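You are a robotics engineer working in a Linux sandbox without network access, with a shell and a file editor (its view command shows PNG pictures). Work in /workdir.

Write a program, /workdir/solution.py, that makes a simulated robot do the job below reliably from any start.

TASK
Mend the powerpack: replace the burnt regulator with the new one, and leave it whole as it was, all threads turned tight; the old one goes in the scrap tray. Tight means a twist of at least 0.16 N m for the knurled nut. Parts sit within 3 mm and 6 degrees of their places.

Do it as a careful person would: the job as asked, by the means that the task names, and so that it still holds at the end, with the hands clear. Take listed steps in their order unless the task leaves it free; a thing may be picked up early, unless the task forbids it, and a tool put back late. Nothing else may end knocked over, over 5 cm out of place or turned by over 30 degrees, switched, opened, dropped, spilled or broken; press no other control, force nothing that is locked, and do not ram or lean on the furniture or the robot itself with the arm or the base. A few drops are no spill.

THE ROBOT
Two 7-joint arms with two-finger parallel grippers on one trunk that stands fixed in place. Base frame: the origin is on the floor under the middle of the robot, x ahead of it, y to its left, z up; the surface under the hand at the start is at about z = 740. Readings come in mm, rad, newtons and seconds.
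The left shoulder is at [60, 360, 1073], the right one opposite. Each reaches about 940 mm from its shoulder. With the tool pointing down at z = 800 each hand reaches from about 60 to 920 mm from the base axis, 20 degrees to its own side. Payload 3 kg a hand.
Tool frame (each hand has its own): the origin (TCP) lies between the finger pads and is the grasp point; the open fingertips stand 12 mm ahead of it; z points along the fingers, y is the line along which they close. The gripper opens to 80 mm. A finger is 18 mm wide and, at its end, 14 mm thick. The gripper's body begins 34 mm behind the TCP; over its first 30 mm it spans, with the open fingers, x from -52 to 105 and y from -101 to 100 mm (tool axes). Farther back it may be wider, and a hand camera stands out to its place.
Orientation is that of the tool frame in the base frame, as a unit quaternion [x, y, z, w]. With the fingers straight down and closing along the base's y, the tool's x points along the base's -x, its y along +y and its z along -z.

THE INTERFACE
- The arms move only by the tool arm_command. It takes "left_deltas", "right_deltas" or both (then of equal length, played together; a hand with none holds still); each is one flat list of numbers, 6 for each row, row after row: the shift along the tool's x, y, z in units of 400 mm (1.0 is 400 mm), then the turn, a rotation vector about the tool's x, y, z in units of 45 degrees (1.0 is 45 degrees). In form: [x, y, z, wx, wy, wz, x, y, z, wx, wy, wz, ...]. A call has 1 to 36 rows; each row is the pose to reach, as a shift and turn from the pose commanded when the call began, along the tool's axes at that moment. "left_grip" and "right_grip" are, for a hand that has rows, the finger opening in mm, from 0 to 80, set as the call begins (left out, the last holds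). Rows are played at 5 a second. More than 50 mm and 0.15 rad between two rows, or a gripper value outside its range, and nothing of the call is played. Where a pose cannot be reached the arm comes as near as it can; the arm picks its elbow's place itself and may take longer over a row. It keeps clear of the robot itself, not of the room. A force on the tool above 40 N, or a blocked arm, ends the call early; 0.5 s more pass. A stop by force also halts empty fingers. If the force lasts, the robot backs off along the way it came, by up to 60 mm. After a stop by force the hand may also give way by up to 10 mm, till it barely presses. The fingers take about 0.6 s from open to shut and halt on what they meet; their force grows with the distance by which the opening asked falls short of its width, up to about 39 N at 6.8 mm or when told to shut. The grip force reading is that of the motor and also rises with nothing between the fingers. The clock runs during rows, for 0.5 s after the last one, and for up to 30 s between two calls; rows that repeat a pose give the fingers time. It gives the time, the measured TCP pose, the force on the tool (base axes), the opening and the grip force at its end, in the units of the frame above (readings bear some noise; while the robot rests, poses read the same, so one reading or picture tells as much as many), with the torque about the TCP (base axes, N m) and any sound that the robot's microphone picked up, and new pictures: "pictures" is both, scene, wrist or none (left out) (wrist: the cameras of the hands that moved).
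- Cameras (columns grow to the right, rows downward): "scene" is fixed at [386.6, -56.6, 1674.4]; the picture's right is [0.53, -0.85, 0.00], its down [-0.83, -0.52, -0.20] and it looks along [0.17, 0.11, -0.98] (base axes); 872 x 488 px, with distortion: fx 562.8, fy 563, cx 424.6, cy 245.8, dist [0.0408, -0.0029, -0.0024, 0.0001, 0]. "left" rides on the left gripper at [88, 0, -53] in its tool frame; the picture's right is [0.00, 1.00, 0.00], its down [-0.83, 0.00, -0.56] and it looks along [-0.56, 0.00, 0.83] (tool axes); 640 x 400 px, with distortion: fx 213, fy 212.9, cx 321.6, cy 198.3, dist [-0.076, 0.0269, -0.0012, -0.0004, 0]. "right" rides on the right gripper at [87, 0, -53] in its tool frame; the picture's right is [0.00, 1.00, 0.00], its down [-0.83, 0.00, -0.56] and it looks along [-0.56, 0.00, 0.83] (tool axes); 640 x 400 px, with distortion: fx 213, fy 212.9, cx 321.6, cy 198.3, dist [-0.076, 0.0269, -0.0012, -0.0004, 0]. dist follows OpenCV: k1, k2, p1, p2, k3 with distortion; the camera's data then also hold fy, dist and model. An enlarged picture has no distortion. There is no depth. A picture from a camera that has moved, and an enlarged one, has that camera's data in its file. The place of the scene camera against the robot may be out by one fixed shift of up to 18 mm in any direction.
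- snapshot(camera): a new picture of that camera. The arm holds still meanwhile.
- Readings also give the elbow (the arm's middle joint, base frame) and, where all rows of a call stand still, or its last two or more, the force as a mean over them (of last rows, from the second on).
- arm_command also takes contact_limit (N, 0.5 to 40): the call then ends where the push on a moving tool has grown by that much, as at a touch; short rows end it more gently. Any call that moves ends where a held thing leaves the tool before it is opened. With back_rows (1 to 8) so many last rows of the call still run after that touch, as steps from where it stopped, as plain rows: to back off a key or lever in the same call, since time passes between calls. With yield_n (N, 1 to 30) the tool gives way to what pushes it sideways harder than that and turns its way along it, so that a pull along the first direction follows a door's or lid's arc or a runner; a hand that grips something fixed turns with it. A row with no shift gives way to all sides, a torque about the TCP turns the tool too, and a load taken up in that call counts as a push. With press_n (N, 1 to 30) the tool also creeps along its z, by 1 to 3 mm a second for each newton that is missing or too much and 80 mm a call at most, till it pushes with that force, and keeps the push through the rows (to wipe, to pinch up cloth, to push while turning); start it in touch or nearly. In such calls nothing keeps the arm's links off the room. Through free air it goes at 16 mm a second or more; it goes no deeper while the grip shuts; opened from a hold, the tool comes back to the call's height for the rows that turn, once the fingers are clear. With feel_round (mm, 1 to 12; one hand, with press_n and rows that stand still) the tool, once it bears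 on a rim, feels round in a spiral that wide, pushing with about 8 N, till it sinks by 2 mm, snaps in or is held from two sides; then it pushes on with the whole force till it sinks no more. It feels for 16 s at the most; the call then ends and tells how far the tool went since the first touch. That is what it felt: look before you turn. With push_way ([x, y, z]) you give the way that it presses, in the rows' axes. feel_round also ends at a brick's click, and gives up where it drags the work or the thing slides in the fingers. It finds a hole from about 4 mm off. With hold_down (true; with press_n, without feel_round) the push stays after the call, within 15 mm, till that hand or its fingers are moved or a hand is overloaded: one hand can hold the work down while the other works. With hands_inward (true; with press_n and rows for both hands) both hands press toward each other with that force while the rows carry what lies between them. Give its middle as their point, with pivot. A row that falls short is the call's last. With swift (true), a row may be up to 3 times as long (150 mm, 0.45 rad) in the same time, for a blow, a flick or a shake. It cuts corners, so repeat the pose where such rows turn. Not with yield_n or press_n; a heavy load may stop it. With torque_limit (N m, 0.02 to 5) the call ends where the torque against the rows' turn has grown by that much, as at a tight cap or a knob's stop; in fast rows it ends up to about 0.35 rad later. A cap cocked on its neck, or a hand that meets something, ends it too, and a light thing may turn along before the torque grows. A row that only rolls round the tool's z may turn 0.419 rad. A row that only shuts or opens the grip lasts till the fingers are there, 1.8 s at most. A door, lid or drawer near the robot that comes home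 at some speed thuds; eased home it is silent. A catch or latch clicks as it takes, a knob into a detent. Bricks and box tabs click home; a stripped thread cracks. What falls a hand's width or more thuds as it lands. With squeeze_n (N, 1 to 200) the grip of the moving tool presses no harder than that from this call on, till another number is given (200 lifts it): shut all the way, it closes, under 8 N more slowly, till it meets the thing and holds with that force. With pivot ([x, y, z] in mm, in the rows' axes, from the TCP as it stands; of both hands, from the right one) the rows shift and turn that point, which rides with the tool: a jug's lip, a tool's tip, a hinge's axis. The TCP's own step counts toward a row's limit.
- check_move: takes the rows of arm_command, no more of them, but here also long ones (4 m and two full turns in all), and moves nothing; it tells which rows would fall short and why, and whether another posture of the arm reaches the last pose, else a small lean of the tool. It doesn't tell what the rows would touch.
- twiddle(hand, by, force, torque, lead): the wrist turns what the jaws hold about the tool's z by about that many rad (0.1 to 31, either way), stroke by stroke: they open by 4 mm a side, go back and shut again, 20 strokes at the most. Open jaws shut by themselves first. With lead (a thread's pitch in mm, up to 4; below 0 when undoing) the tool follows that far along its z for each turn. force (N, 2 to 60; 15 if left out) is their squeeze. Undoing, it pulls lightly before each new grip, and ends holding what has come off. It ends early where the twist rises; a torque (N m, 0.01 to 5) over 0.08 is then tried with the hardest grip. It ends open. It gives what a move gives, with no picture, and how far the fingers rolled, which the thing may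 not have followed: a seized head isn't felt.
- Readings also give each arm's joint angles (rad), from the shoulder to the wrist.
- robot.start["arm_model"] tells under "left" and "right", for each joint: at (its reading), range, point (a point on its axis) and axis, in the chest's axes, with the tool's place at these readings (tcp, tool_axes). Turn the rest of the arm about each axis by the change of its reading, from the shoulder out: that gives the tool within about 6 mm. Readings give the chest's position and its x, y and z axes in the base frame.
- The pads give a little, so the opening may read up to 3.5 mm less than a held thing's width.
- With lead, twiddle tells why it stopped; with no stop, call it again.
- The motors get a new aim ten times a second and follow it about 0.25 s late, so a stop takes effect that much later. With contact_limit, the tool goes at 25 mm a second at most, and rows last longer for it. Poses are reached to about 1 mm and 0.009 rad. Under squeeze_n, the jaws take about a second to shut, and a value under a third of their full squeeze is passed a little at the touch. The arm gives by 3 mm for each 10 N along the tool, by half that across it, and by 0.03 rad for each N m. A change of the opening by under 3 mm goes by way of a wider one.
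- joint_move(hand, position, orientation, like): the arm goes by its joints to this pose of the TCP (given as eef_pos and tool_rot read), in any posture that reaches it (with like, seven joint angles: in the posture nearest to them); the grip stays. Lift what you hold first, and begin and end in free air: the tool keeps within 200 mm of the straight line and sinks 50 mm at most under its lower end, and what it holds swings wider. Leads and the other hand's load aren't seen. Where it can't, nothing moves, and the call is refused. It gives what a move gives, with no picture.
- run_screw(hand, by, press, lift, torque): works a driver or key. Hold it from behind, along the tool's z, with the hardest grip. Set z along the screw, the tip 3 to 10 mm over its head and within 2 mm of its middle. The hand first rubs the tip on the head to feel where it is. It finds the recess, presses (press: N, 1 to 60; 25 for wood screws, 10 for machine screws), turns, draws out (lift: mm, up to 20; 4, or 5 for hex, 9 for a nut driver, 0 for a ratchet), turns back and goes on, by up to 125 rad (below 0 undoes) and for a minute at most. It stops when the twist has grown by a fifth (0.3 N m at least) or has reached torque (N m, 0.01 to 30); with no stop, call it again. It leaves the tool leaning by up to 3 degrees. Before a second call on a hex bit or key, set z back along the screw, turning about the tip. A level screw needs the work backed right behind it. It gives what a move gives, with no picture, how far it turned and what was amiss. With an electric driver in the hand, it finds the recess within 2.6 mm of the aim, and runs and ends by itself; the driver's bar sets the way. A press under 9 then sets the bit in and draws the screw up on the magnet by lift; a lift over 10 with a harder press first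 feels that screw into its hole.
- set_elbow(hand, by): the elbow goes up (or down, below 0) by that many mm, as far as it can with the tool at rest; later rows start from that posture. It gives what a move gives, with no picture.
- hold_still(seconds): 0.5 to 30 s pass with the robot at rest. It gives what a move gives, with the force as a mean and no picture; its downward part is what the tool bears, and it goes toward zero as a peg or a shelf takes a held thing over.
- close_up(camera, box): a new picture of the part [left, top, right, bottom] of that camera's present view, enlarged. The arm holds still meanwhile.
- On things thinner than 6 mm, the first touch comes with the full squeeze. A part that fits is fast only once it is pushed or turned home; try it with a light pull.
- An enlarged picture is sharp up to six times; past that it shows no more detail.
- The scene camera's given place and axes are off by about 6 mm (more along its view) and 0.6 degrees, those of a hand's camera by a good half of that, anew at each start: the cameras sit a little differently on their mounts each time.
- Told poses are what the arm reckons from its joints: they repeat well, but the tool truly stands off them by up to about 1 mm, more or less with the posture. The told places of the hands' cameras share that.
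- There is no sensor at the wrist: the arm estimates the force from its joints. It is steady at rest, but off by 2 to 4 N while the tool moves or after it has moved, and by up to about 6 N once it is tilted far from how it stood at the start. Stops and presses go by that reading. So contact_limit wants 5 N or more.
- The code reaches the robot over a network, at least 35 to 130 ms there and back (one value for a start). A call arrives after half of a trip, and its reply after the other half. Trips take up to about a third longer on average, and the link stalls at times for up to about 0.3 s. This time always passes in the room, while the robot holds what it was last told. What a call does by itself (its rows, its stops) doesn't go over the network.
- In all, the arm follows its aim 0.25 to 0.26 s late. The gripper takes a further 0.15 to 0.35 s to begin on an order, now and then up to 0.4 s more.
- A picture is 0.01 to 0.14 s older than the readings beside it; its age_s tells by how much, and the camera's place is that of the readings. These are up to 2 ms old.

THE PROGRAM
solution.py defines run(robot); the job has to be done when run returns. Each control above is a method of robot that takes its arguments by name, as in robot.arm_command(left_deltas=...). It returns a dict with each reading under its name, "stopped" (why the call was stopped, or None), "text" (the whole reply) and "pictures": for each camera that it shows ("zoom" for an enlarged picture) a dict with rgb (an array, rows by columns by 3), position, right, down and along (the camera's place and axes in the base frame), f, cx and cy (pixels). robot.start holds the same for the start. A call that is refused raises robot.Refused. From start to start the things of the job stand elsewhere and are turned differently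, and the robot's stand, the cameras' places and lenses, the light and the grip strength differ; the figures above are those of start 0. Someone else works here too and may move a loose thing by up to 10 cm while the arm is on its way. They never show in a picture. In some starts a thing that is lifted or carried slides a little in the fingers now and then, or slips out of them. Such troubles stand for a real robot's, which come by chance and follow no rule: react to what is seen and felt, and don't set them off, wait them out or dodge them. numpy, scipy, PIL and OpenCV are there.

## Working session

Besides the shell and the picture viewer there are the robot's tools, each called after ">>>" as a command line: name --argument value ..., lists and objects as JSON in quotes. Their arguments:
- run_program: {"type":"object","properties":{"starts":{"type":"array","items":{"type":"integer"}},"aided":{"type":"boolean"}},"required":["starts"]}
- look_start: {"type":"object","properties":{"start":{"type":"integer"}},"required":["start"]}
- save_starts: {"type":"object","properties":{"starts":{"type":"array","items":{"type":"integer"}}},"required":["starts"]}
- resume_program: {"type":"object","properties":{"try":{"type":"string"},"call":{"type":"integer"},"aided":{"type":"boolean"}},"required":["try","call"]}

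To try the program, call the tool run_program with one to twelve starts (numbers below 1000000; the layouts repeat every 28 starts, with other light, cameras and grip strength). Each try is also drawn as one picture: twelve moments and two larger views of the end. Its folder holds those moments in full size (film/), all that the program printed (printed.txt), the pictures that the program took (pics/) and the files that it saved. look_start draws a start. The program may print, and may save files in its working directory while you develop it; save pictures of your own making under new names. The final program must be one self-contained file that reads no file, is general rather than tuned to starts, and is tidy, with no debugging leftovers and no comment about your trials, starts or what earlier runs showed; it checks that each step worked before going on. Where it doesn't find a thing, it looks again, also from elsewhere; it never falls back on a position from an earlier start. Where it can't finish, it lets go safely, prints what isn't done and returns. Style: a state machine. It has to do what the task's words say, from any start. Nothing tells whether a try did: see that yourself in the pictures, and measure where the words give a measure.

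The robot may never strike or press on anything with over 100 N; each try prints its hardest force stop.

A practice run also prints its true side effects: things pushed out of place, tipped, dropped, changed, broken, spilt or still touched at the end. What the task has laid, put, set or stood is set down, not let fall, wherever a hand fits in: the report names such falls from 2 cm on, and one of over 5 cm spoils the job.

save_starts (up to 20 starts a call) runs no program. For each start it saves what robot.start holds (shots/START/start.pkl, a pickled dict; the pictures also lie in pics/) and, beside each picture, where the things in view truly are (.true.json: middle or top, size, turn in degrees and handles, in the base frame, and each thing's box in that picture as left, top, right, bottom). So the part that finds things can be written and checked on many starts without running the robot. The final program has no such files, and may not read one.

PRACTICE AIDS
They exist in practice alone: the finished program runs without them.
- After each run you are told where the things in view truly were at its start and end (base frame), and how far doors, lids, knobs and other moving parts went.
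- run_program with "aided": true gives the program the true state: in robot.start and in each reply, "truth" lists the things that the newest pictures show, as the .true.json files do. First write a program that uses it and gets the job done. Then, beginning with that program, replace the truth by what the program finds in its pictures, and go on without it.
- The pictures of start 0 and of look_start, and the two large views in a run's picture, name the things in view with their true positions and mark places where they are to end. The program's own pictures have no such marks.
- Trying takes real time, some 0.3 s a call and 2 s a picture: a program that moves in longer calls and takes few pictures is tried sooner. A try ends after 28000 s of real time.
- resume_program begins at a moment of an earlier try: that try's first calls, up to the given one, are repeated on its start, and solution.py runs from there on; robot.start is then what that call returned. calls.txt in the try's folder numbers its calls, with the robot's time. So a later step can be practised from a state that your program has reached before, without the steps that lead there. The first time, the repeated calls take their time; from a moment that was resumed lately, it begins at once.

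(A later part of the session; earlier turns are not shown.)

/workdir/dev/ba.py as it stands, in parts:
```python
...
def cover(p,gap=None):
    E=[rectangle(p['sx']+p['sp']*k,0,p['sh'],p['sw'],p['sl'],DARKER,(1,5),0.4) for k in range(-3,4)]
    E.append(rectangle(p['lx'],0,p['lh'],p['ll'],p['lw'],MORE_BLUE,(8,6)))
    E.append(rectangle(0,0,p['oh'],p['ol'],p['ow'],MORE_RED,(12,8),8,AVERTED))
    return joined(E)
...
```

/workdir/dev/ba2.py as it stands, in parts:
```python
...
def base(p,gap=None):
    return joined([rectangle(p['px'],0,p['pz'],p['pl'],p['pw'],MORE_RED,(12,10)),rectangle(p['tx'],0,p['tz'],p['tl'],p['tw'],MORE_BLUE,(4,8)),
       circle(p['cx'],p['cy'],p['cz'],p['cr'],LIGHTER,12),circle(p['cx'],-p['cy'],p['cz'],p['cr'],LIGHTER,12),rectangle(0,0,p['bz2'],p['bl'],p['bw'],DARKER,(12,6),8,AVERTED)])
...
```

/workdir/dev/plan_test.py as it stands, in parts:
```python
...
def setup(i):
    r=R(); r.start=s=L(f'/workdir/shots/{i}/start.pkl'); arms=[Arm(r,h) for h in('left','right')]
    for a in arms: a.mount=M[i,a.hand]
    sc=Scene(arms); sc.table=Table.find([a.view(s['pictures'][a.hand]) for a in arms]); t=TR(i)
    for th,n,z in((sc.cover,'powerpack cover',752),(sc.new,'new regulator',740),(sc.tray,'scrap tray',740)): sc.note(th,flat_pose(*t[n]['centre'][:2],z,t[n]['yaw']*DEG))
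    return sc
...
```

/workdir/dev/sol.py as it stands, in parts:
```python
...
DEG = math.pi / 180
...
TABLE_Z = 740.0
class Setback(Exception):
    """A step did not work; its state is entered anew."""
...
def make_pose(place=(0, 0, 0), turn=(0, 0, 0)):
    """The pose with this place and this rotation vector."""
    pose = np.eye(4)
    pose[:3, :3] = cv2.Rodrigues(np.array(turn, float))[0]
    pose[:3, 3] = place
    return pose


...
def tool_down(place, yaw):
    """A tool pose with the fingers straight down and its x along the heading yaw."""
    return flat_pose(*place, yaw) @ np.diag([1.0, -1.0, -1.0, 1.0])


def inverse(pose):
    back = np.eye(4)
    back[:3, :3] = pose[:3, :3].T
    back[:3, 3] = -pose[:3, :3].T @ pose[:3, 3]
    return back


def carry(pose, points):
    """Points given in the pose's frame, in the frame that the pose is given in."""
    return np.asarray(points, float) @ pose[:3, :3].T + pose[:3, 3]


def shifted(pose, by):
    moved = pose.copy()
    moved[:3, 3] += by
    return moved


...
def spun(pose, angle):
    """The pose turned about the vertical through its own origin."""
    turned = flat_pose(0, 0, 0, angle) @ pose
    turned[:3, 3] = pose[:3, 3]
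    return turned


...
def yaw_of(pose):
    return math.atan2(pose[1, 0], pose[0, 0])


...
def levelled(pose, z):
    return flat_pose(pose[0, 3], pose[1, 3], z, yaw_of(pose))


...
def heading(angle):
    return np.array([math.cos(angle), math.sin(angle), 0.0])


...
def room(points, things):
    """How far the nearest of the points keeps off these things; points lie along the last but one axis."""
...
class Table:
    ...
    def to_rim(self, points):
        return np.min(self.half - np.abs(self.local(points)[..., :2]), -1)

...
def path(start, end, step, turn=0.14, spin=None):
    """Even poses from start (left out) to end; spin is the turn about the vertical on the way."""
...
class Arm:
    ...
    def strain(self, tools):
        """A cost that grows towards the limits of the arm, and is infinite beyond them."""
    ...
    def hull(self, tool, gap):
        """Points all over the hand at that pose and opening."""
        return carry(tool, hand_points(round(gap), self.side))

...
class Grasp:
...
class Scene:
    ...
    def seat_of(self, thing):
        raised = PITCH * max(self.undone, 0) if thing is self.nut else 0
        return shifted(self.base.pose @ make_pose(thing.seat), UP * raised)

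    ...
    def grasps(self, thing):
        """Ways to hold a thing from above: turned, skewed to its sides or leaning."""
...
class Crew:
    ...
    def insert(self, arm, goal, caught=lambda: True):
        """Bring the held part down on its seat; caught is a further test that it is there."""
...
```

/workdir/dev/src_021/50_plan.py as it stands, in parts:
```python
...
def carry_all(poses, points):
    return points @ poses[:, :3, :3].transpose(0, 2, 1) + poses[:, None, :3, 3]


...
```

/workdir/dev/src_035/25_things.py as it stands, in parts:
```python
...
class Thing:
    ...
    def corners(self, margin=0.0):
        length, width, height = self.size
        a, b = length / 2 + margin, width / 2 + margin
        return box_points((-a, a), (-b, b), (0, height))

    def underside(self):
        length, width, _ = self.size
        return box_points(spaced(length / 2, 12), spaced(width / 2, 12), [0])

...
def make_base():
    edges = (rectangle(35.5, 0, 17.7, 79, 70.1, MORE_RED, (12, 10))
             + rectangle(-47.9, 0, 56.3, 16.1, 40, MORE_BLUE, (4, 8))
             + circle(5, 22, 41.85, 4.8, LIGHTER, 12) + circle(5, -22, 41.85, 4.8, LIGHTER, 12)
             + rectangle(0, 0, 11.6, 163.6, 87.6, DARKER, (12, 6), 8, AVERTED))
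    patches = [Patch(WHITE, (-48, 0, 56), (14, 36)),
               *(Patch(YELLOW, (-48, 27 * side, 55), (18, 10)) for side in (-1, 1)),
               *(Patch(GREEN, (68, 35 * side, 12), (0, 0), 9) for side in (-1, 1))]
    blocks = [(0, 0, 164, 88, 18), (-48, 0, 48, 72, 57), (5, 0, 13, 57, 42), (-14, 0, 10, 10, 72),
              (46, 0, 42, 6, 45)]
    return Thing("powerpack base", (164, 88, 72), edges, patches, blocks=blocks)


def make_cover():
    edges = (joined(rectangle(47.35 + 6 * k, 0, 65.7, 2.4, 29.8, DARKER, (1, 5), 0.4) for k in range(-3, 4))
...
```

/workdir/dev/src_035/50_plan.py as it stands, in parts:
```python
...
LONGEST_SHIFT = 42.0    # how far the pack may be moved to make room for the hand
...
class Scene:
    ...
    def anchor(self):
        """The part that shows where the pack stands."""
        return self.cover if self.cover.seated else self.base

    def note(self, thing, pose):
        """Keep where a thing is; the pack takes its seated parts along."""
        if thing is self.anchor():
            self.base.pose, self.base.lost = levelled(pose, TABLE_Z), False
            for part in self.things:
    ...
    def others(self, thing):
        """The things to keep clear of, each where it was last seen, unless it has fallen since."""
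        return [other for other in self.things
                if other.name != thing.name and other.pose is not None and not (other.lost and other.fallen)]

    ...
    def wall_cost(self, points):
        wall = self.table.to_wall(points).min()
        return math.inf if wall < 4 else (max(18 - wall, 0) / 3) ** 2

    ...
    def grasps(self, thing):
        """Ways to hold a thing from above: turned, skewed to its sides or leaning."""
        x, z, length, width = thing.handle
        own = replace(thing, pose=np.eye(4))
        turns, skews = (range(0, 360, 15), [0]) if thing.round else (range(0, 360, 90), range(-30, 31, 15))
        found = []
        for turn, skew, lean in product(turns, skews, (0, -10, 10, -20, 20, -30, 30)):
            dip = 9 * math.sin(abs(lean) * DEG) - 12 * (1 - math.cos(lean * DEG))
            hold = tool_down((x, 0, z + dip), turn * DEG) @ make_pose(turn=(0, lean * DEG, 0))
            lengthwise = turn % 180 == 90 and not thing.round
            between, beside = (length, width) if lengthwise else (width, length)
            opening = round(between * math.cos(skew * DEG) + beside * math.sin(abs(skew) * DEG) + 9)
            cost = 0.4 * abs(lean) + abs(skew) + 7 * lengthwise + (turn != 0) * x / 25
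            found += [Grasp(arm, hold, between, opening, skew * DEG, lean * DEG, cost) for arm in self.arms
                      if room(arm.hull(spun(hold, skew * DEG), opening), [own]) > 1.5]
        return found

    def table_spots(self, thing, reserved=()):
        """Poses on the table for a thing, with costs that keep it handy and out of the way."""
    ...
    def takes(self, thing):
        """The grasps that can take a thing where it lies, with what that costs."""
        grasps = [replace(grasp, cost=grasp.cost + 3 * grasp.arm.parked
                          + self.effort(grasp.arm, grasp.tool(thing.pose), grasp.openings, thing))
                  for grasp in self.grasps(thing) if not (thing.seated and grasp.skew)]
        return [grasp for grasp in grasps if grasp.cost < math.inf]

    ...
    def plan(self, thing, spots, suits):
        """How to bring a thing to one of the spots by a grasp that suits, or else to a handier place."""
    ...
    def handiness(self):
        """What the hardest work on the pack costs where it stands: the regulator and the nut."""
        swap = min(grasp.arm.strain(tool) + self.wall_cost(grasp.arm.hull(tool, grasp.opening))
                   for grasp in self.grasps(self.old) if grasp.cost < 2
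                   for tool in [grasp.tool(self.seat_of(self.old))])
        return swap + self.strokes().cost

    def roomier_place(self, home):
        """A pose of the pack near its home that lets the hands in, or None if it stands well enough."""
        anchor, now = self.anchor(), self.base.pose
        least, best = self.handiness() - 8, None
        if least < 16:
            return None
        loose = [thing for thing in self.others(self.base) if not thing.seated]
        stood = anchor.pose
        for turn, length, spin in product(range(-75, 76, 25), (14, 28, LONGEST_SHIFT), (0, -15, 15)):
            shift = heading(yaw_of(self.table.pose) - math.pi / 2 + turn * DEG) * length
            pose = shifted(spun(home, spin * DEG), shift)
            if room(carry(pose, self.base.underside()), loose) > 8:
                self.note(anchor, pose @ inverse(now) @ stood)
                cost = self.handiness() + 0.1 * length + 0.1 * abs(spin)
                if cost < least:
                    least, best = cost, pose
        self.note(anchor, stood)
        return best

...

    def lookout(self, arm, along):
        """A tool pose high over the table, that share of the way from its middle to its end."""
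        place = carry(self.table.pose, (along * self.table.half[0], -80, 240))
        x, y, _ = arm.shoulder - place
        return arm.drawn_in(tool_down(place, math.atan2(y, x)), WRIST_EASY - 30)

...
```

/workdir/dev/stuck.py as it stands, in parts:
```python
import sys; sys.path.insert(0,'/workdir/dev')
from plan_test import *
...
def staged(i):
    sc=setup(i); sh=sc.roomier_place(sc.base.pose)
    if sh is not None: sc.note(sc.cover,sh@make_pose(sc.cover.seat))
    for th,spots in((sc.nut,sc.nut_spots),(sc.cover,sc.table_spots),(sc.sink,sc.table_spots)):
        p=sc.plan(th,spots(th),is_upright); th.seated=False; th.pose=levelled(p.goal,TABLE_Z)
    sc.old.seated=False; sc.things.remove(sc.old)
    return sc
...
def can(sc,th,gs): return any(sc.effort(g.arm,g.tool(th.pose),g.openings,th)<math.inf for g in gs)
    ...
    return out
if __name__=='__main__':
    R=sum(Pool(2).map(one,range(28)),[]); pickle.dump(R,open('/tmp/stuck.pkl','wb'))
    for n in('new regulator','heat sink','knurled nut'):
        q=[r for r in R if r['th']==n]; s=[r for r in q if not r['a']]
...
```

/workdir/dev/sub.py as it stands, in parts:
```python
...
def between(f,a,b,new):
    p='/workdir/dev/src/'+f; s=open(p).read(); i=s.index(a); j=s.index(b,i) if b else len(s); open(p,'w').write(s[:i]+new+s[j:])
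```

```bash
cd /workdir; cat > dev/stuck2.py <<'E'
import sys; sys.path.insert(0,'/workdir/dev')
from stuck import *
R=[r for r in pickle.load(open('/tmp/stuck.pkl','rb')) if not r['a']]
def gs(sc,thing,leans,rises,alongs,sides=(0,),skews=range(-30,31,15)):
    x,z,length,width=thing.handle; own=replace(thing,pose=np.eye(4)); found=[]
    turns,skews=(range(0,360,15),[0]) if thing.round else (range(0,360,90),skews)
    for turn,skew,lean,rise,al,sd in product(turns,skews,leans,rises,alongs,sides):
        dip=9*math.sin(abs(lean)*DEG)-12*(1-math.cos(lean*DEG))
        lw=turn%180==90 and not thing.round; b,s=(length,width) if lw else (width,length)
        if thing.round and al: continue
        hold=tool_down((x,0,z+dip+rise),turn*DEG)@make_pose((al*(s/2-8),0,0))@make_pose(turn=(sd*DEG,0,0))@make_pose(turn=(0,lean*DEG,0))
        op=round(b*math.cos(skew*DEG)+s*math.sin(abs(skew)*DEG)+9)
        found+=[Grasp(a,hold,b,op,skew*DEG,lean*DEG,0) for a in sc.arms if op<=80 and room(a.hull(spun(hold,skew*DEG),op),[own])>1.5]
    return found
L3=range(-30,31,10); L5=range(-50,51,10)
V={'lean':(L5,[0],[0]),'rise':(L3,[5],[0]),'along':(L3,[0],[-1,1]),'rise+lean':(L5,[0,5],[0]),'all':(L5,[0,5],[-1,0,1])}
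def one(i):
    sc=staged(i); out=[]
    for th in (sc.new,sc.sink,sc.nut):
        p0=th.pose
        if th is sc.sink: sc.new.seated=True; sc.new.pose=sc.seat_of(sc.new)
        if th is sc.nut:
            for t in(sc.sink,sc.cover): t.seated=True; t.pose=sc.seat_of(t)
        q=[r for r in R if r['i']==i and r['th']==th.name]
        G={k:gs(sc,th,*v) for k,v in V.items()} if q else {}
        for r in q:
            th.pose=r['pose']; r['v']={k:can(sc,th,g) for k,g in G.items()}
            keep=list(sc.things); r['v']['move']=r['v']['move+all']=False
            for o in [sc.cover,sc.sink,sc.nut]:
                if o is th or (o.seated and o is not sc.cover): continue
                sc.things=[t for t in keep if t is not o]
                r['v']['move']|=can(sc,th,sc.grasps(th)); r['v']['move+all']|=can(sc,th,G['all'])
            sc.things=keep; out.append(r)
        th.pose=p0
    return out
if __name__=='__main__':
    R=sum(Pool(2).map(one,range(28)),[])
    for n in('new regulator','heat sink','knurled nut'):
        q=[r for r in R if r['th']==n]; print(n,len(q),{k:sum(r['v'][k] for r in q) for k in q[0]['v']})
E
time python3 dev/stuck2.py
```

```text
new regulator 45 {'lean': 2, 'rise': 8, 'along': 10, 'rise+lean': 9, 'all': 24, 'move': 10, 'move+all': 29}
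heat sink 42 {'lean': 2, 'rise': 2, 'along': 10, 'rise+lean': 4, 'all': 16, 'move': 10, 'move+all': 22}
knurled nut 212 {'lean': 38, 'rise': 21, 'along': 0, 'rise+lean': 48, 'all': 48, 'move': 80, 'move+all': 114}
real	1m48.898s
user	3m23.664s
sys	0m0.969s
```

```bash
cd /workdir; for f in runs/0{18,19,20,21,23,30,33,36}_*/log.txt; do awk -v f=${f:5:12} '/=====/{st=$4} /TRUTH moved/{l=$0; sub(/.*TRUTH moved/,"",l); print f, st, l}' $f; done | cut -c1-150 | awk '{k=$1; c[k]++; if(c[k]<=2) print}' | head -60; python3 dev/sum.py runs/036_start{252,259,269,270,266} | cut -c1-190
```

```text
018_start1/l FIT_NEW  new regulator [394.0, 18.0, 748.0] -143.0 -> [385.0, -62.0, 748.0] -133.0 0
019_start0/l FIT_SINK  heat sink [787.0, 165.0, 751.0] 170.0 -> [848.0, 120.0, 751.0] 171.0 0
019_start16/ MAKE_ROOM  powerpack base [752.0, -119.0, 776.0] -148.0 -> [733.0, -87.0, 776.0] -143.0 0
019_start16/ MAKE_ROOM  powerpack cover [752.0, -119.0, 785.0] -148.0 -> [733.0, -87.0, 785.0] -143.0 0
019_start20/ MAKE_ROOM  powerpack base [667.0, -27.0, 776.0] -98.0 -> [669.0, 17.0, 776.0] -100.0 0
019_start20/ MAKE_ROOM  powerpack cover [667.0, -27.0, 785.0] -98.0 -> [669.0, 17.0, 785.0] -100.0 0
019_start24/ MAKE_ROOM  powerpack base [661.0, -102.0, 776.0] -143.0 -> [653.0, -96.0, 776.0] -143.0 0
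019_start24/ MAKE_ROOM  powerpack cover [661.0, -102.0, 785.0] -143.0 -> [653.0, -96.0, 785.0] -143.0 0
019_start27/ MAKE_ROOM  powerpack base [786.0, -70.0, 776.0] -151.0 -> [740.0, -72.0, 776.0] -151.0 0
019_start27/ MAKE_ROOM  powerpack cover [786.0, -70.0, 785.0] -151.0 -> [740.0, -72.0, 785.0] -151.0 0
019_start4/l MAKE_ROOM  powerpack base [697.0, -63.0, 776.0] -93.0 -> [684.0, -39.0, 776.0] -94.0 0
019_start4/l MAKE_ROOM  powerpack cover [697.0, -63.0, 785.0] -93.0 -> [684.0, -39.0, 785.0] -94.0 0
019_start8/l MAKE_ROOM  powerpack base [624.0, -116.0, 776.0] -130.0 -> [592.0, -85.0, 776.0] -142.0 0
019_start8/l MAKE_ROOM  powerpack cover [624.0, -116.0, 785.0] -130.0 -> [592.0, -85.0, 785.0] -142.0 0
020_start8/l START_NUT  knurled nut [582.0, 186.0, 747.0] 157.0 -> [631.0, 129.0, 747.0] 154.0 0
021_start24/ FIT_NEW  powerpack cover [476.0, -24.0, 773.0] -143.0 -> [498.0, -88.0, 773.0] -143.0 0
030_start121 SCRAP_OLD  powerpack cover [359.0, -507.0, 773.0] -41.0 -> [333.0, -465.0, 773.0] -41.0 0
030_start138 FIT_SINK  heat sink [534.0, -130.0, 751.0] -148.0 -> [464.0, -153.0, 751.0] -153.0 0
033_start197 FIT_COVER  powerpack cover [757.0, 144.0, 773.0] 138.0 -> [823.0, 144.0, 773.0] 141.0 0
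033_start199 FIT_SINK  heat sink [784.0, -351.0, 751.0] -172.0 -> [749.0, -420.0, 751.0] -174.0 0
033_start209 SCRAP_OLD  powerpack cover [760.0, 234.0, 773.0] -4.0 -> [762.0, 263.0, 773.0] -4.0 0
033_start209 SCRAP_OLD  powerpack cover [762.0, 263.0, 773.0] -4.0 -> [763.0, 276.0, 773.0] -4.0 0
036_start252 FIT_NEW  new regulator [471.0, 40.0, 748.0] -61.0 -> [483.0, -39.0, 748.0] -62.0 0
036_start259 FIT_COVER  powerpack cover [423.0, 4.0, 773.0] -121.0 -> [446.0, 63.0, 773.0] -122.0 0
036_start269 FIT_NEW  powerpack cover [481.0, -53.0, 773.0] -114.0 -> [499.0, -106.0, 773.0] -111.0 0
036_start270 FIT_SINK  heat sink [472.0, -51.0, 751.0] -141.0 -> [426.0, -109.0, 751.0] -140.0 0
### 036_start252  627.3 #440 END real 966
   MAKE_ROOM #8 roomier [21 -18 0 0 0 0]
   FIT_NEW #193 TRUTH moved new regulator [471.0, 40.0, 748.0] -61.0 -> [483.0, -39.0, 748.0] -62.0 0
   FIT_NEW #194 glance new regulator share 0.00/75 NONE m-inf step [0.0 0.0 0.0] 0.0 ERR [-11.2 77.5 0.7] yaw 1.5 tilt 0.4/0
   FIT_NEW #196 glance new regulator share 0.64/58 m14 step [0.5 -0.4 0.4] 5.5 ERR [2.1 -3.0 0.4] yaw 0.1 tilt 0.1/0
   FIT_NEW #197 glance new regulator share 0.24/29 NONE m-7 step [0.6 0.7 -0.0] 3.7 ERR [-21.1 21.3 -0.0] yaw 80.8 tilt 0.0/0
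   FIT_NEW #197 !!!!! SETBACK the new regulator was not where it had been seen
   FIT_COVER #263 JOINT_MOVE left [607.8 94.7 980.2] J[0.4 0.3 0.0 1.9 -0.0 0.9 0.0] E[209 289 1355] []
   FIT_COVER #267 load cover share 0.99/104 step [-0.3 -0.1 0.1] [-0.1 0.0 0.0] ERR [1.2 -0.1 2.3] yaw 0.4 tilt 0.5/0
   elbow 999 set_elbow 1
### 036_start259  525.0 #379 END real 866
   SURVEY #9 glance scrap tray share 0.16/44 NONE m-11 step [0.4 -0.4 -0.0] -0.1 ERR [37.7 37.8 -0.0] yaw 0.1 tilt 0.0/0
   SURVEY #10 glance scrap tray share 0.18/44 NONE m-10 step [-2.6 2.2 0.0] 0.0 ERR [47.4 48.9 0.0] yaw 0.3 tilt 0.0/0
   SURVEY #11 glance scrap tray share 0.26/34 NONE m-5 step [2.2 -0.9 0.1] 7.0 ERR [-44.9 -43.7 0.1] yaw 179.8 tilt 0.0/0
   SURVEY #12 glance scrap tray share 0.00/36 NONE m-inf step [-0.5 0.5 -0.0] -1.5 ERR [-56.1 -55.1 -0.0] yaw -1.2 tilt 0.0/0
   FIT_NEW #167 plan new regulator left turn 90 lean -20 skew 0 cost 41 RELAY [762 96 740]
   FIT_COVER #234 TRUTH moved powerpack cover [423.0, 4.0, 773.0] -121.0 -> [446.0, 63.0, 773.0] -122.0 0
   FIT_COVER #235 glance cover share 0.13/125 NONE m-39 step [1.4 -3.5 -0.0] -0.1 ERR [-21.8 -62.5 -0.1] yaw 0.8 tilt 0.3/0
   FIT_COVER #240 !!!!! SETBACK the cover was not where it had been seen
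   elbow 999 set_elbow 0
### 036_start269  560.9 #399 END real 897
   SURVEY #9 glance scrap tray share 0.18/44 NONE m-11 step [-6.5 -7.4 -0.1] -1.0
   SURVEY #10 glance scrap tray share 0.25/44 NONE m-7 step [-12.1 -4.0 -0.0] -0.2
   SURVEY #11 glance scrap tray share 0.00/44 NONE m-inf step [0.0 0.0 0.0] 0.0
   SURVEY #12 glance scrap tray share 0.23/44 NONE m-8 step [-0.2 0.2 -0.1] -0.4
   FIT_NEW #183 plan new regulator left turn 90 lean 0 skew 0 cost 21 RELAY [616 -120 740]
   FIT_NEW #202 TRUTH moved powerpack cover [481.0, -53.0, 773.0] -114.0 -> [499.0, -106.0, 773.0] -111.0 0
   FIT_COVER #250 glance cover share 0.06/143 NONE m-53 step [-2.9 -3.5 0.0] 5.8 ERR [-22.0 49.1 0.0] yaw 2.6 tilt 0.2/0
   FIT_COVER #252 !!!!! SETBACK the cover was not where it had been seen
   elbow 999 set_elbow 0
### 036_start270  630.5 #481 END real 978
   FIT_NEW #216 plan new regulator right turn 180 lean 0 skew 0 cost 24 RELAY [551 28 740]
   FIT_SINK #269 TRUTH moved heat sink [472.0, -51.0, 751.0] -141.0 -> [426.0, -109.0, 751.0] -140.0 0
   FIT_SINK #270 glance heat sink share 0.19/124 NONE m-40 step [0.8 -1.3 -0.3] 5.2 ERR [46.9 55.8 -0.8] yaw 4.6 tilt 0.2/0
   FIT_SINK #272 !!!!! SETBACK the heat sink was not where it had been seen
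   elbow 999 set_elbow 0
### 036_start266  531.0 #369 END real 869
   elbow 999 set_elbow 1
```

```bash
cd /workdir; ls runs/036_start267/pics | awk 'NR%6==0' | head -40 | tr '\n' ' '; grep -n "glance powerpack base" runs/036_start267/log.txt | head -5 | cut -c1-100; grep -n "lifting the pack" -r dev/src | head; grep -A14 "roomier \[" runs/036_start252/log.txt | cut -c1-200
```

```text
000_scene.png 003_left.png 006_zoom.png 012_zoom.png 116_zoom.png 127_zoom.png 138_zoom.png 150_zoom.png 158_zoom.png 170_zoom.png 178_zoom.png 188_zoom.png 197_zoom.png 205_zoom.png 213_zoom.png 225_zoom.png 236_right.png 241_zoom.png 247_zoom.png 254_right.png 260_zoom.png 263_zoom.png 267_right.png 270_zoom.png 276_zoom.png 285_zoom.png 289_zoom.png 294_zoom.png 297_zoom.png 300_right.png 304_right.png 307_zoom.png 314_left.png 317_zoom.png 321_left.png 324_zoom.png 327_left.png 330_zoom.png 333_left.png 336_zoom.png 136: 172.9 #124 glance powerpack base share 0.89/122  m57 step [-0.9 -0.6 -0.3] -0.0 ERR [-0.4 -0.7 
161: 204.4 #146 glance powerpack base share 0.87/122  m56 step [-0.2 0.1 -0.5] 0.2 ERR [-0.7 -0.6 -0
187: 237.7 #169 glance powerpack base share 0.93/122  m65 step [0.3 0.2 0.3] -0.1 ERR [-0.4 -0.4 -0.
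231: 292.9 #208 glance powerpack base share 0.94/122  m65 step [-0.1 -0.4 0.2] -0.0 ERR [-0.4 -0.8 -
265: 321.2 #239 glance powerpack base share 0.93/122  m65 step [0.0 0.1 -0.1] 0.0 ERR [-0.4 -0.7 -0.
dev/src/70_job.py:187:            self.must(arm, arm.rise(12, 2, free=False), "lifting the pack")
   0.0 #8 roomier [21 -18 0 0 0 0]
   8.6 #9   r 6 {} [304.5 -271.4 1149.5] yaw 150 F [1.0 0.3 0.5] Tz -0.04 gap 79.9 0.0 J[0.1 -1.0 0.1 2.7 0.1 1.5 0.7] E[-162 -378 1312]   
  11.8 #10   l 13 {'left_grip': 32.0} [760.4 -22.2 890.2] yaw 125 F [0.1 1.8 -0.2] Tz 0.06 gap 32.4 0.1 J[0.3 1.0 0.3 1.1 -0.2 0.9 -0.4] E[341 243 1191]   
  11.8 #11 glance cover share 0.99/140  m83 step [-4.9 2.1 0.6] 0.3 ERR [1.5 -2.3 1.0] yaw 0.4 tilt 0.5/0  
  11.8 #12 glance knurled nut share 0.76/46  m17 step [0.7 -0.2 0.3] 0.0 ERR [1.1 -1.6 -0.0] yaw 0.0 tilt 0.0/0  REL [-0.57 0.38 0.26 0.00 0.01 0.00]
  13.5 #13   l 4 {} [755.2 -20.8 841.6] yaw 126 F [0.8 2.3 1.5] Tz 0.14 gap 32.4 0.0 J[0.3 1.0 0.2 1.2 -0.2 0.8 -0.4] E[347 242 1175]   
  13.5 #14 glance knurled nut share 0.87/47  m22 step [0.1 0.4 0.5] 0.0 ERR [1.2 -1.2 0.5] yaw 0.0 tilt 0.0/0  REL [-0.78 0.00 0.77 0.03 0.02 0.00]
  15.4 #15   l 6 {'contact_limit': 8} [756.5 -19.8 821.3] yaw 126 F [2.0 2.4 1.4] Tz -0.05 gap 32.4 0.0 J[0.3 1.0 0.2 1.2 -0.2 0.8 -0.4] E[350 240 1163]   
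  16.6 #16   l 1 {'squeeze_n': 200, 'left_grip': 0.0} [755.7 -20.3 821.2] yaw 125 F [-2.9 1.4 2.3] Tz -0.04 gap 22.7 36.1 J[0.3 1.0 0.2 1.2 -0.2 0.8 -0.4] E[350 239 1163]   
  18.4 #17   l 6 {} [755.7 -19.7 829.1] yaw 126 F [0.1 2.9 -17.1] Tz -0.18 gap 22.7 35.6 J[0.3 1.0 0.2 1.2 -0.2 0.8 -0.4] E[348 240 1169]   
  20.2 #18   l 6 {} [735.0 -12.5 832.2] yaw 125 F [1.9 0.4 -14.4] Tz 0.03 gap 22.7 35.3 J[0.3 0.9 0.2 1.3 -0.2 0.7 -0.4] E[341 248 1197]   
  23.5 #19   l 12 {'contact_limit': 10} [735.3 -12.6 821.3] yaw 125 F [0.9 1.0 -11.2] Tz 0.03 gap 22.7 36.3 J[0.3 1.0 0.2 1.3 -0.2 0.7 -0.4] E[343 247 1190]  STOP stopped in row 12 (left hand): the fo
  25.1 #20   l 1 {'left_grip': 32.0} [735.5 -12.7 821.8] yaw 125 F [1.6 1.8 -0.5] Tz -0.03 gap 31.7 0.0 J[0.3 1.0 0.2 1.3 -0.2 0.7 -0.4] E[343 247 1190]   
  26.5 #21   l 3 {'contact_limit': 10} [734.8 -13.3 843.1] yaw 125 F [1.0 2.1 -1.1] Tz -0.02 gap 31.7 0.0 J[0.3 0.9 0.2 1.3 -0.2 0.8 -0.4] E[339 249 1202]   
  27.5 #22   l 2 {} [734.5 -12.8 891.2] yaw 125 F [1.7 1.8 -0.8] Tz -0.06 gap 31.7 0.0 J[0.3 0.8 0.3 1.3 -0.1 0.8 -0.4] E[329 254 1225]   
```

```bash
cd /workdir; python3 - <<'E'
import cv2,numpy as np,glob
fs=['runs/036_start267/pics/%s_zoom.png'%k for k in('124','146','169')]+sorted(glob.glob('runs/036_start267/pics/27[0-5]_right.png'))[:1]
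import os
fs=[f for f in fs if os.path.exists(f)]; print(fs)
fs+= [f for f in sorted(glob.glob('runs/036_start267/pics/*_right.png')) if '25' in f[-14:]][:4-len(fs)]
ims=[cv2.resize(cv2.imread(f),(800,500)) for f in fs]
while len(ims)<4: ims.append(ims[0]*0)
cv2.imwrite('view/m.png',np.vstack([np.hstack(ims[:2]),np.hstack(ims[2:4])]))
E
```

```text
['runs/036_start267/pics/124_zoom.png', 'runs/036_start267/pics/146_zoom.png']
```

View /workdir/view/m.png

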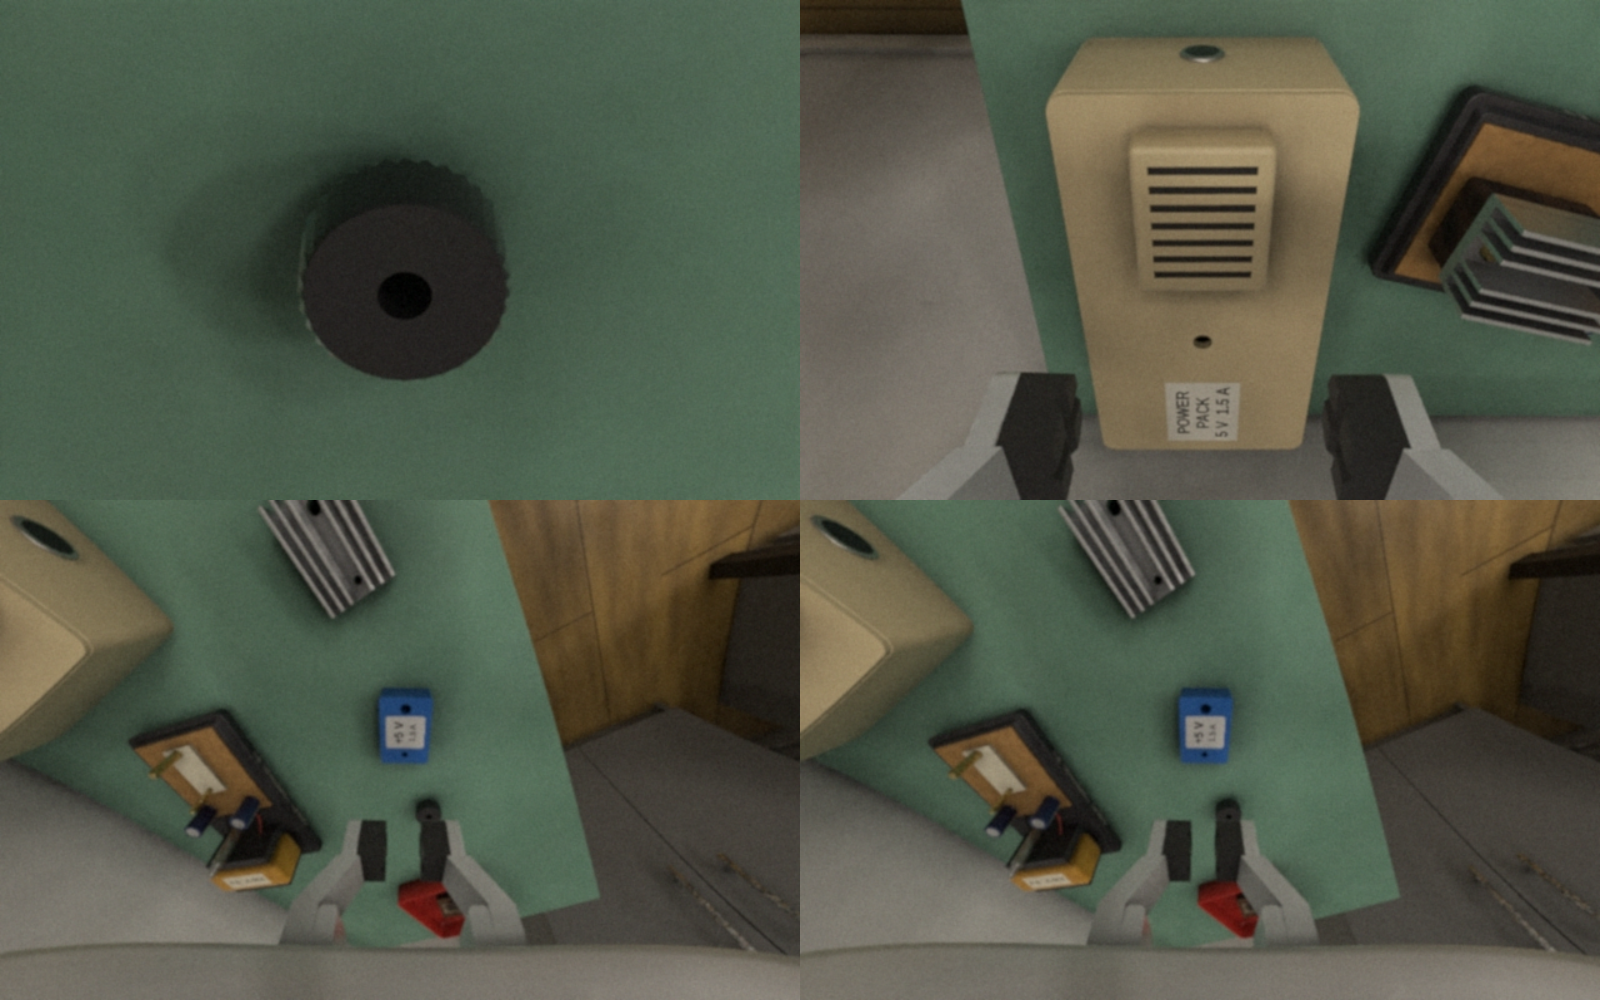

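```bash
cd /workdir; python3 - <<'E'
import cv2,numpy as np,glob,json
for run in ('runs/036_start267','runs/036_start259'):
    L=[l for l in open(run+'/log.txt')]
    pics=sorted(glob.glob(run+'/pics/*_zoom.png')); print(len(pics))
    sc=[]
    for f in pics:
        im=cv2.imread(f).astype(int); b,g,r=im[...,0],im[...,1],im[...,2]
        sc.append((((r>1.25*g)&(g>2.0*b)&(r>90)).mean(),f))
    sc.sort(reverse=True); print(sc[:4])
    globals().setdefault('fs',[]).extend([sc[0][1],sc[3][1]])
ims=[cv2.resize(cv2.imread(f),(800,500)) for f in fs]
cv2.imwrite('view/m.png',np.vstack([np.hstack(ims[:2]),np.hstack(ims[2:4])]))
E
```

```text
95
[(np.float64(0.14411209068010075), 'runs/036_start267/pics/318_zoom.png'), (np.float64(0.050491971032745595), 'runs/036_start267/pics/317_zoom.png'), (np.float64(0.04282903022670025), 'runs/036_start267/pics/264_zoom.png'), (np.float64(0.04273063602015113), 'runs/036_start267/pics/262_zoom.png')]
86
[(np.float64(0.032092254408060454), 'runs/036_start259/pics/278_zoom.png'), (np.float64(0.03177739294710327), 'runs/036_start259/pics/267_zoom.png'), (np.float64(0.030392002518891688), 'runs/036_start259/pics/256_zoom.png'), (np.float64(0.01901369647355164), 'runs/036_start259/pics/243_zoom.png')]
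```

View /workdir/view/m.png

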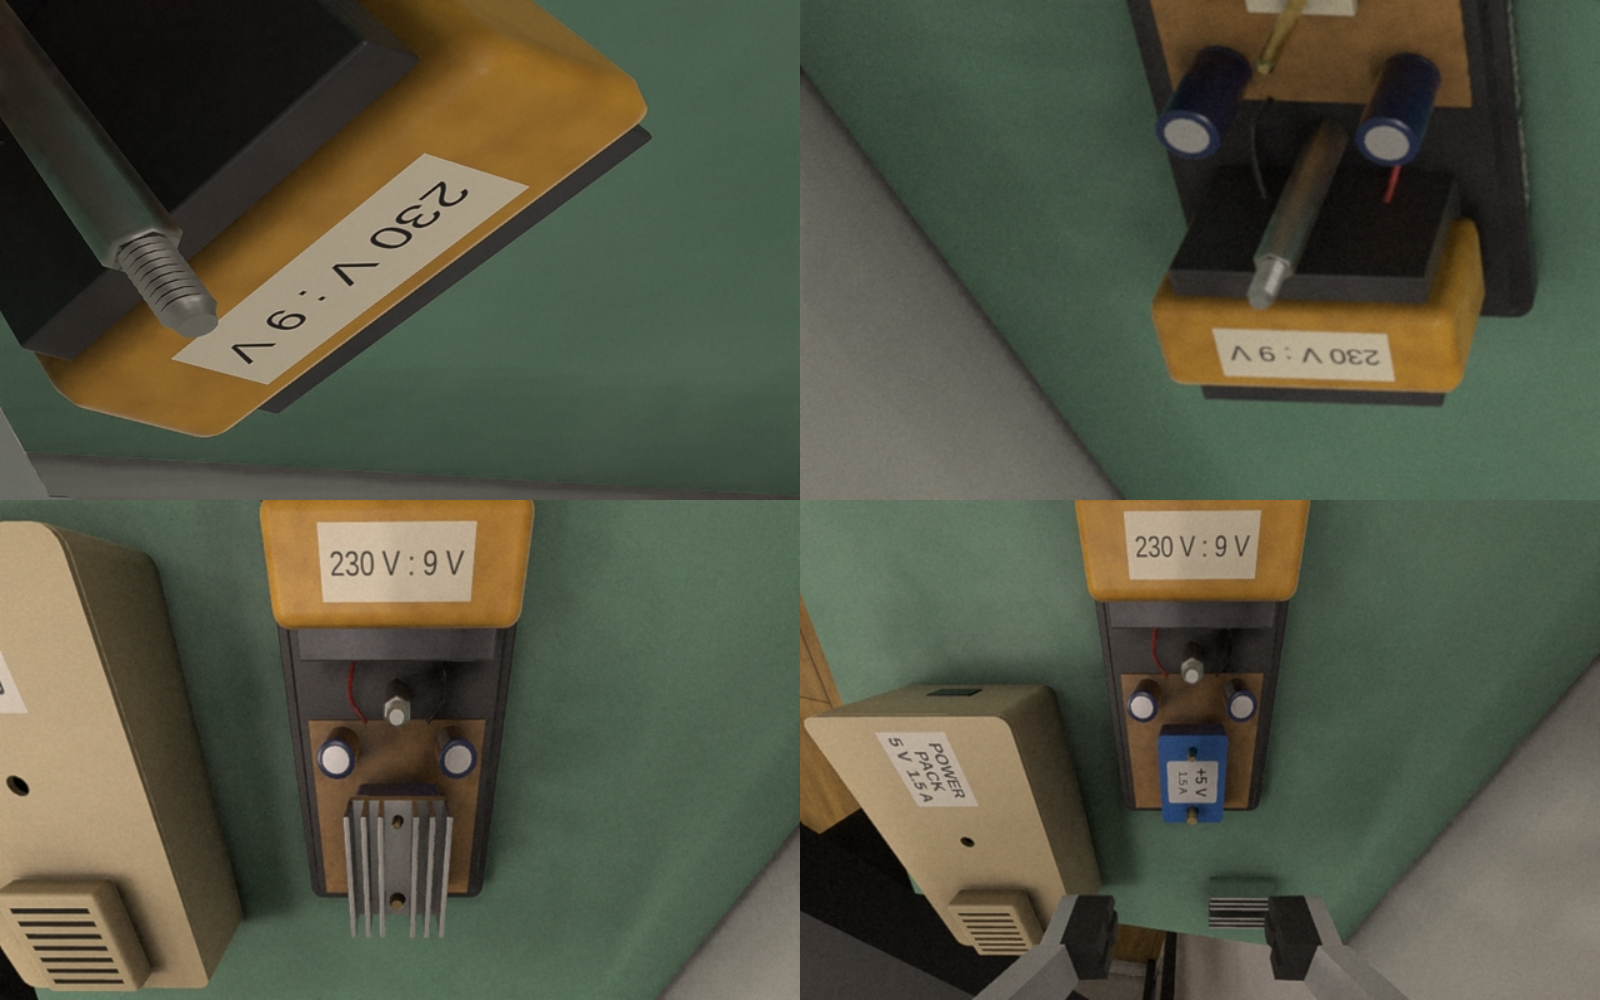

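```bash
cd /workdir; cp -r dev/src dev/src_037; cat > /tmp/e4.py <<'E'
import sys; sys.path.insert(0,'/workdir/dev'); from sub import *
sub('25_things.py','''edges, patches, blocks=blocks)


def make_cover''','''edges, patches, blocks=blocks, handle=(-48, 54, 48, 68))


def make_cover''')
sub('50_plan.py','(turn != 0) * x / 25','(turn != 0) * abs(x) / 25')
sub('50_plan.py','''        return self.cover if self.cover.seated else self.base
''','''        return self.cover if self.cover.seated else self.base

    def grip_of_pack(self):
        """What the pack is carried by: its nut or, when open, the transformer on its base."""
        return self.nut if self.nut.seated else self.base
''')
between('50_plan.py','    def roomier_place(','    def lookout(','''    def best_place(self, places, cost, most):
        """Of these poses of the pack, each with a price, the best one that it can be moved to; or None."""
        anchor, now, best = self.anchor(), self.base.pose, None
        stood, loose = anchor.pose, [thing for thing in self.others(self.base) if not thing.seated]
        for pose, price in places:
            way = carry_all(np.array(path(now, pose, 15)), self.base.underside())
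            gaps = room(way, loose)
            if price < most and gaps.min() > 1 and gaps[-1] > 8 and self.table.to_rim(way[-1]).min() > 8:
                self.note(anchor, pose @ inverse(now) @ stood)
                total = price + cost()
                if total < most:
                    most, best = total, pose
        self.note(anchor, stood)
        return best

    def roomier_place(self, home):
        """A pose of the pack near its home that lets the hands in, or None if it stands well enough."""
        most, off_wall = self.handiness() - 8, yaw_of(self.table.pose) - math.pi / 2
        places = [(shifted(spun(home, spin * DEG), heading(off_wall + turn * DEG) * length), (length + abs(spin)) / 10)
                  for turn, length, spin in product(range(-75, 76, 25), (14, 28, LONGEST_SHIFT), (0, -15, 15))]
        return self.best_place(places, self.handiness, most) if most >= 16 else None

    def place_off(self, part):
        """A pose of the pack that lets a hand get at a part beside it."""
        def cost():
            return min((grasp.cost + self.handiness() for grasp in
                        sorted(self.takes(part), key=lambda grasp: grasp.cost)[:1]), default=math.inf)

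        places = [(shifted(self.base.pose, heading(turn * DEG) * length), length / 4)
                  for length, turn in product(range(30, 181, 30), range(0, 360, 20))]
        goal = self.best_place(places, cost, math.inf)
        if goal is None:
            raise Setback(f"no room can be made round the {part.name}")
        return goal

    def pack_grasp(self, goal):
        """The grasp by which the pack is best moved to this pose."""
        grip = self.grip_of_pack()

        def cost(grasp):
            tool = goal @ inverse(self.base.pose) @ grip.pose @ grasp.hold
            return grasp.cost + grasp.arm.strain(tool) + self.wall_cost(grasp.arm.hull(tool, grasp.opening))

        grasp = min((grasp for grasp in self.takes(grip) if not grasp.skew), key=cost, default=None)
        if grasp is None or cost(grasp) == math.inf:
            raise Setback("no hand can move the pack from where it stands")
        return grasp

''')
E
python3 /tmp/e4.py; python3 dev/build.py; cat > dev/stuck3.py <<'E'
import sys; sys.path.insert(0,'/workdir/dev')
from stuck import *
R=[r for r in pickle.load(open('/tmp/stuck.pkl','rb')) if not r['a']]
def solve(sc,th):
    o=''; cv=sc.cover
    if cv.seated or room(carry(th.pose,th.corners()),[cv])<90:
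        try:
            p=sc.plan(cv,sc.table_spots(cv,[replace(th,size=(190,190,60))]),is_upright); cv.seated=False; cv.pose=levelled(p.goal,TABLE_Z); o+='cover '
        except Setback:
            o+='(nocover) '
            if cv.seated: return o+'FAIL'
    if sc.takes(th): return o+'ok'
    try: g=sc.place_off(th)
    except Setback: return o+'noplace FAIL'
    try: gr=sc.pack_grasp(g)
    except Setback: return o+'nograsp FAIL'
    return o+'pack ok'
def one(i):
    sc=staged(i); out=[]
    for th in (sc.new,sc.sink,sc.nut):
        p0=th.pose
        if th is sc.sink: sc.new.seated=True; sc.new.pose=sc.seat_of(sc.new)
        if th is sc.nut:
            for t in(sc.sink,sc.cover): t.seated=True; t.pose=sc.seat_of(t)
        for r in [r for r in R if r['i']==i and r['th']==th.name][:3]:
            keep=sc.cover.pose,sc.cover.seated; th.pose=r['pose']; t0=time.time(); r['o']=solve(sc,th); r['t']=time.time()-t0; sc.cover.pose,sc.cover.seated=keep; out.append(r)
        th.pose=p0
    return out
if __name__=='__main__':
    import collections
    R=sum(Pool(2).map(one,range(28)),[])
    for n in('new regulator','heat sink','knurled nut'):
        q=[r for r in R if r['th']==n]; print(n,len(q),dict(collections.Counter(r['o'] for r in q)),'tmax %.0f'%max(r['t'] for r in q))
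    print(setup(1).table.half)
E
time python3 dev/stuck3.py
```

```text
new regulator 38 {'cover ok': 7, 'pack ok': 27, 'cover pack ok': 2, 'noplace FAIL': 1, 'nograsp FAIL': 1} tmax 2
heat sink 34 {'cover ok': 9, 'pack ok': 14, 'noplace FAIL': 4, 'nograsp FAIL': 2, 'cover pack ok': 4, 'cover noplace FAIL': 1} tmax 3
knurled nut 81 {'cover ok': 30, 'cover noplace FAIL': 11, 'cover pack ok': 37, '(nocover) FAIL': 1, 'cover nograsp FAIL': 2} tmax 2
[321.38134766 201.2802124 ]
real	1m37.903s
user	2m46.266s
sys	0m2.031s
```

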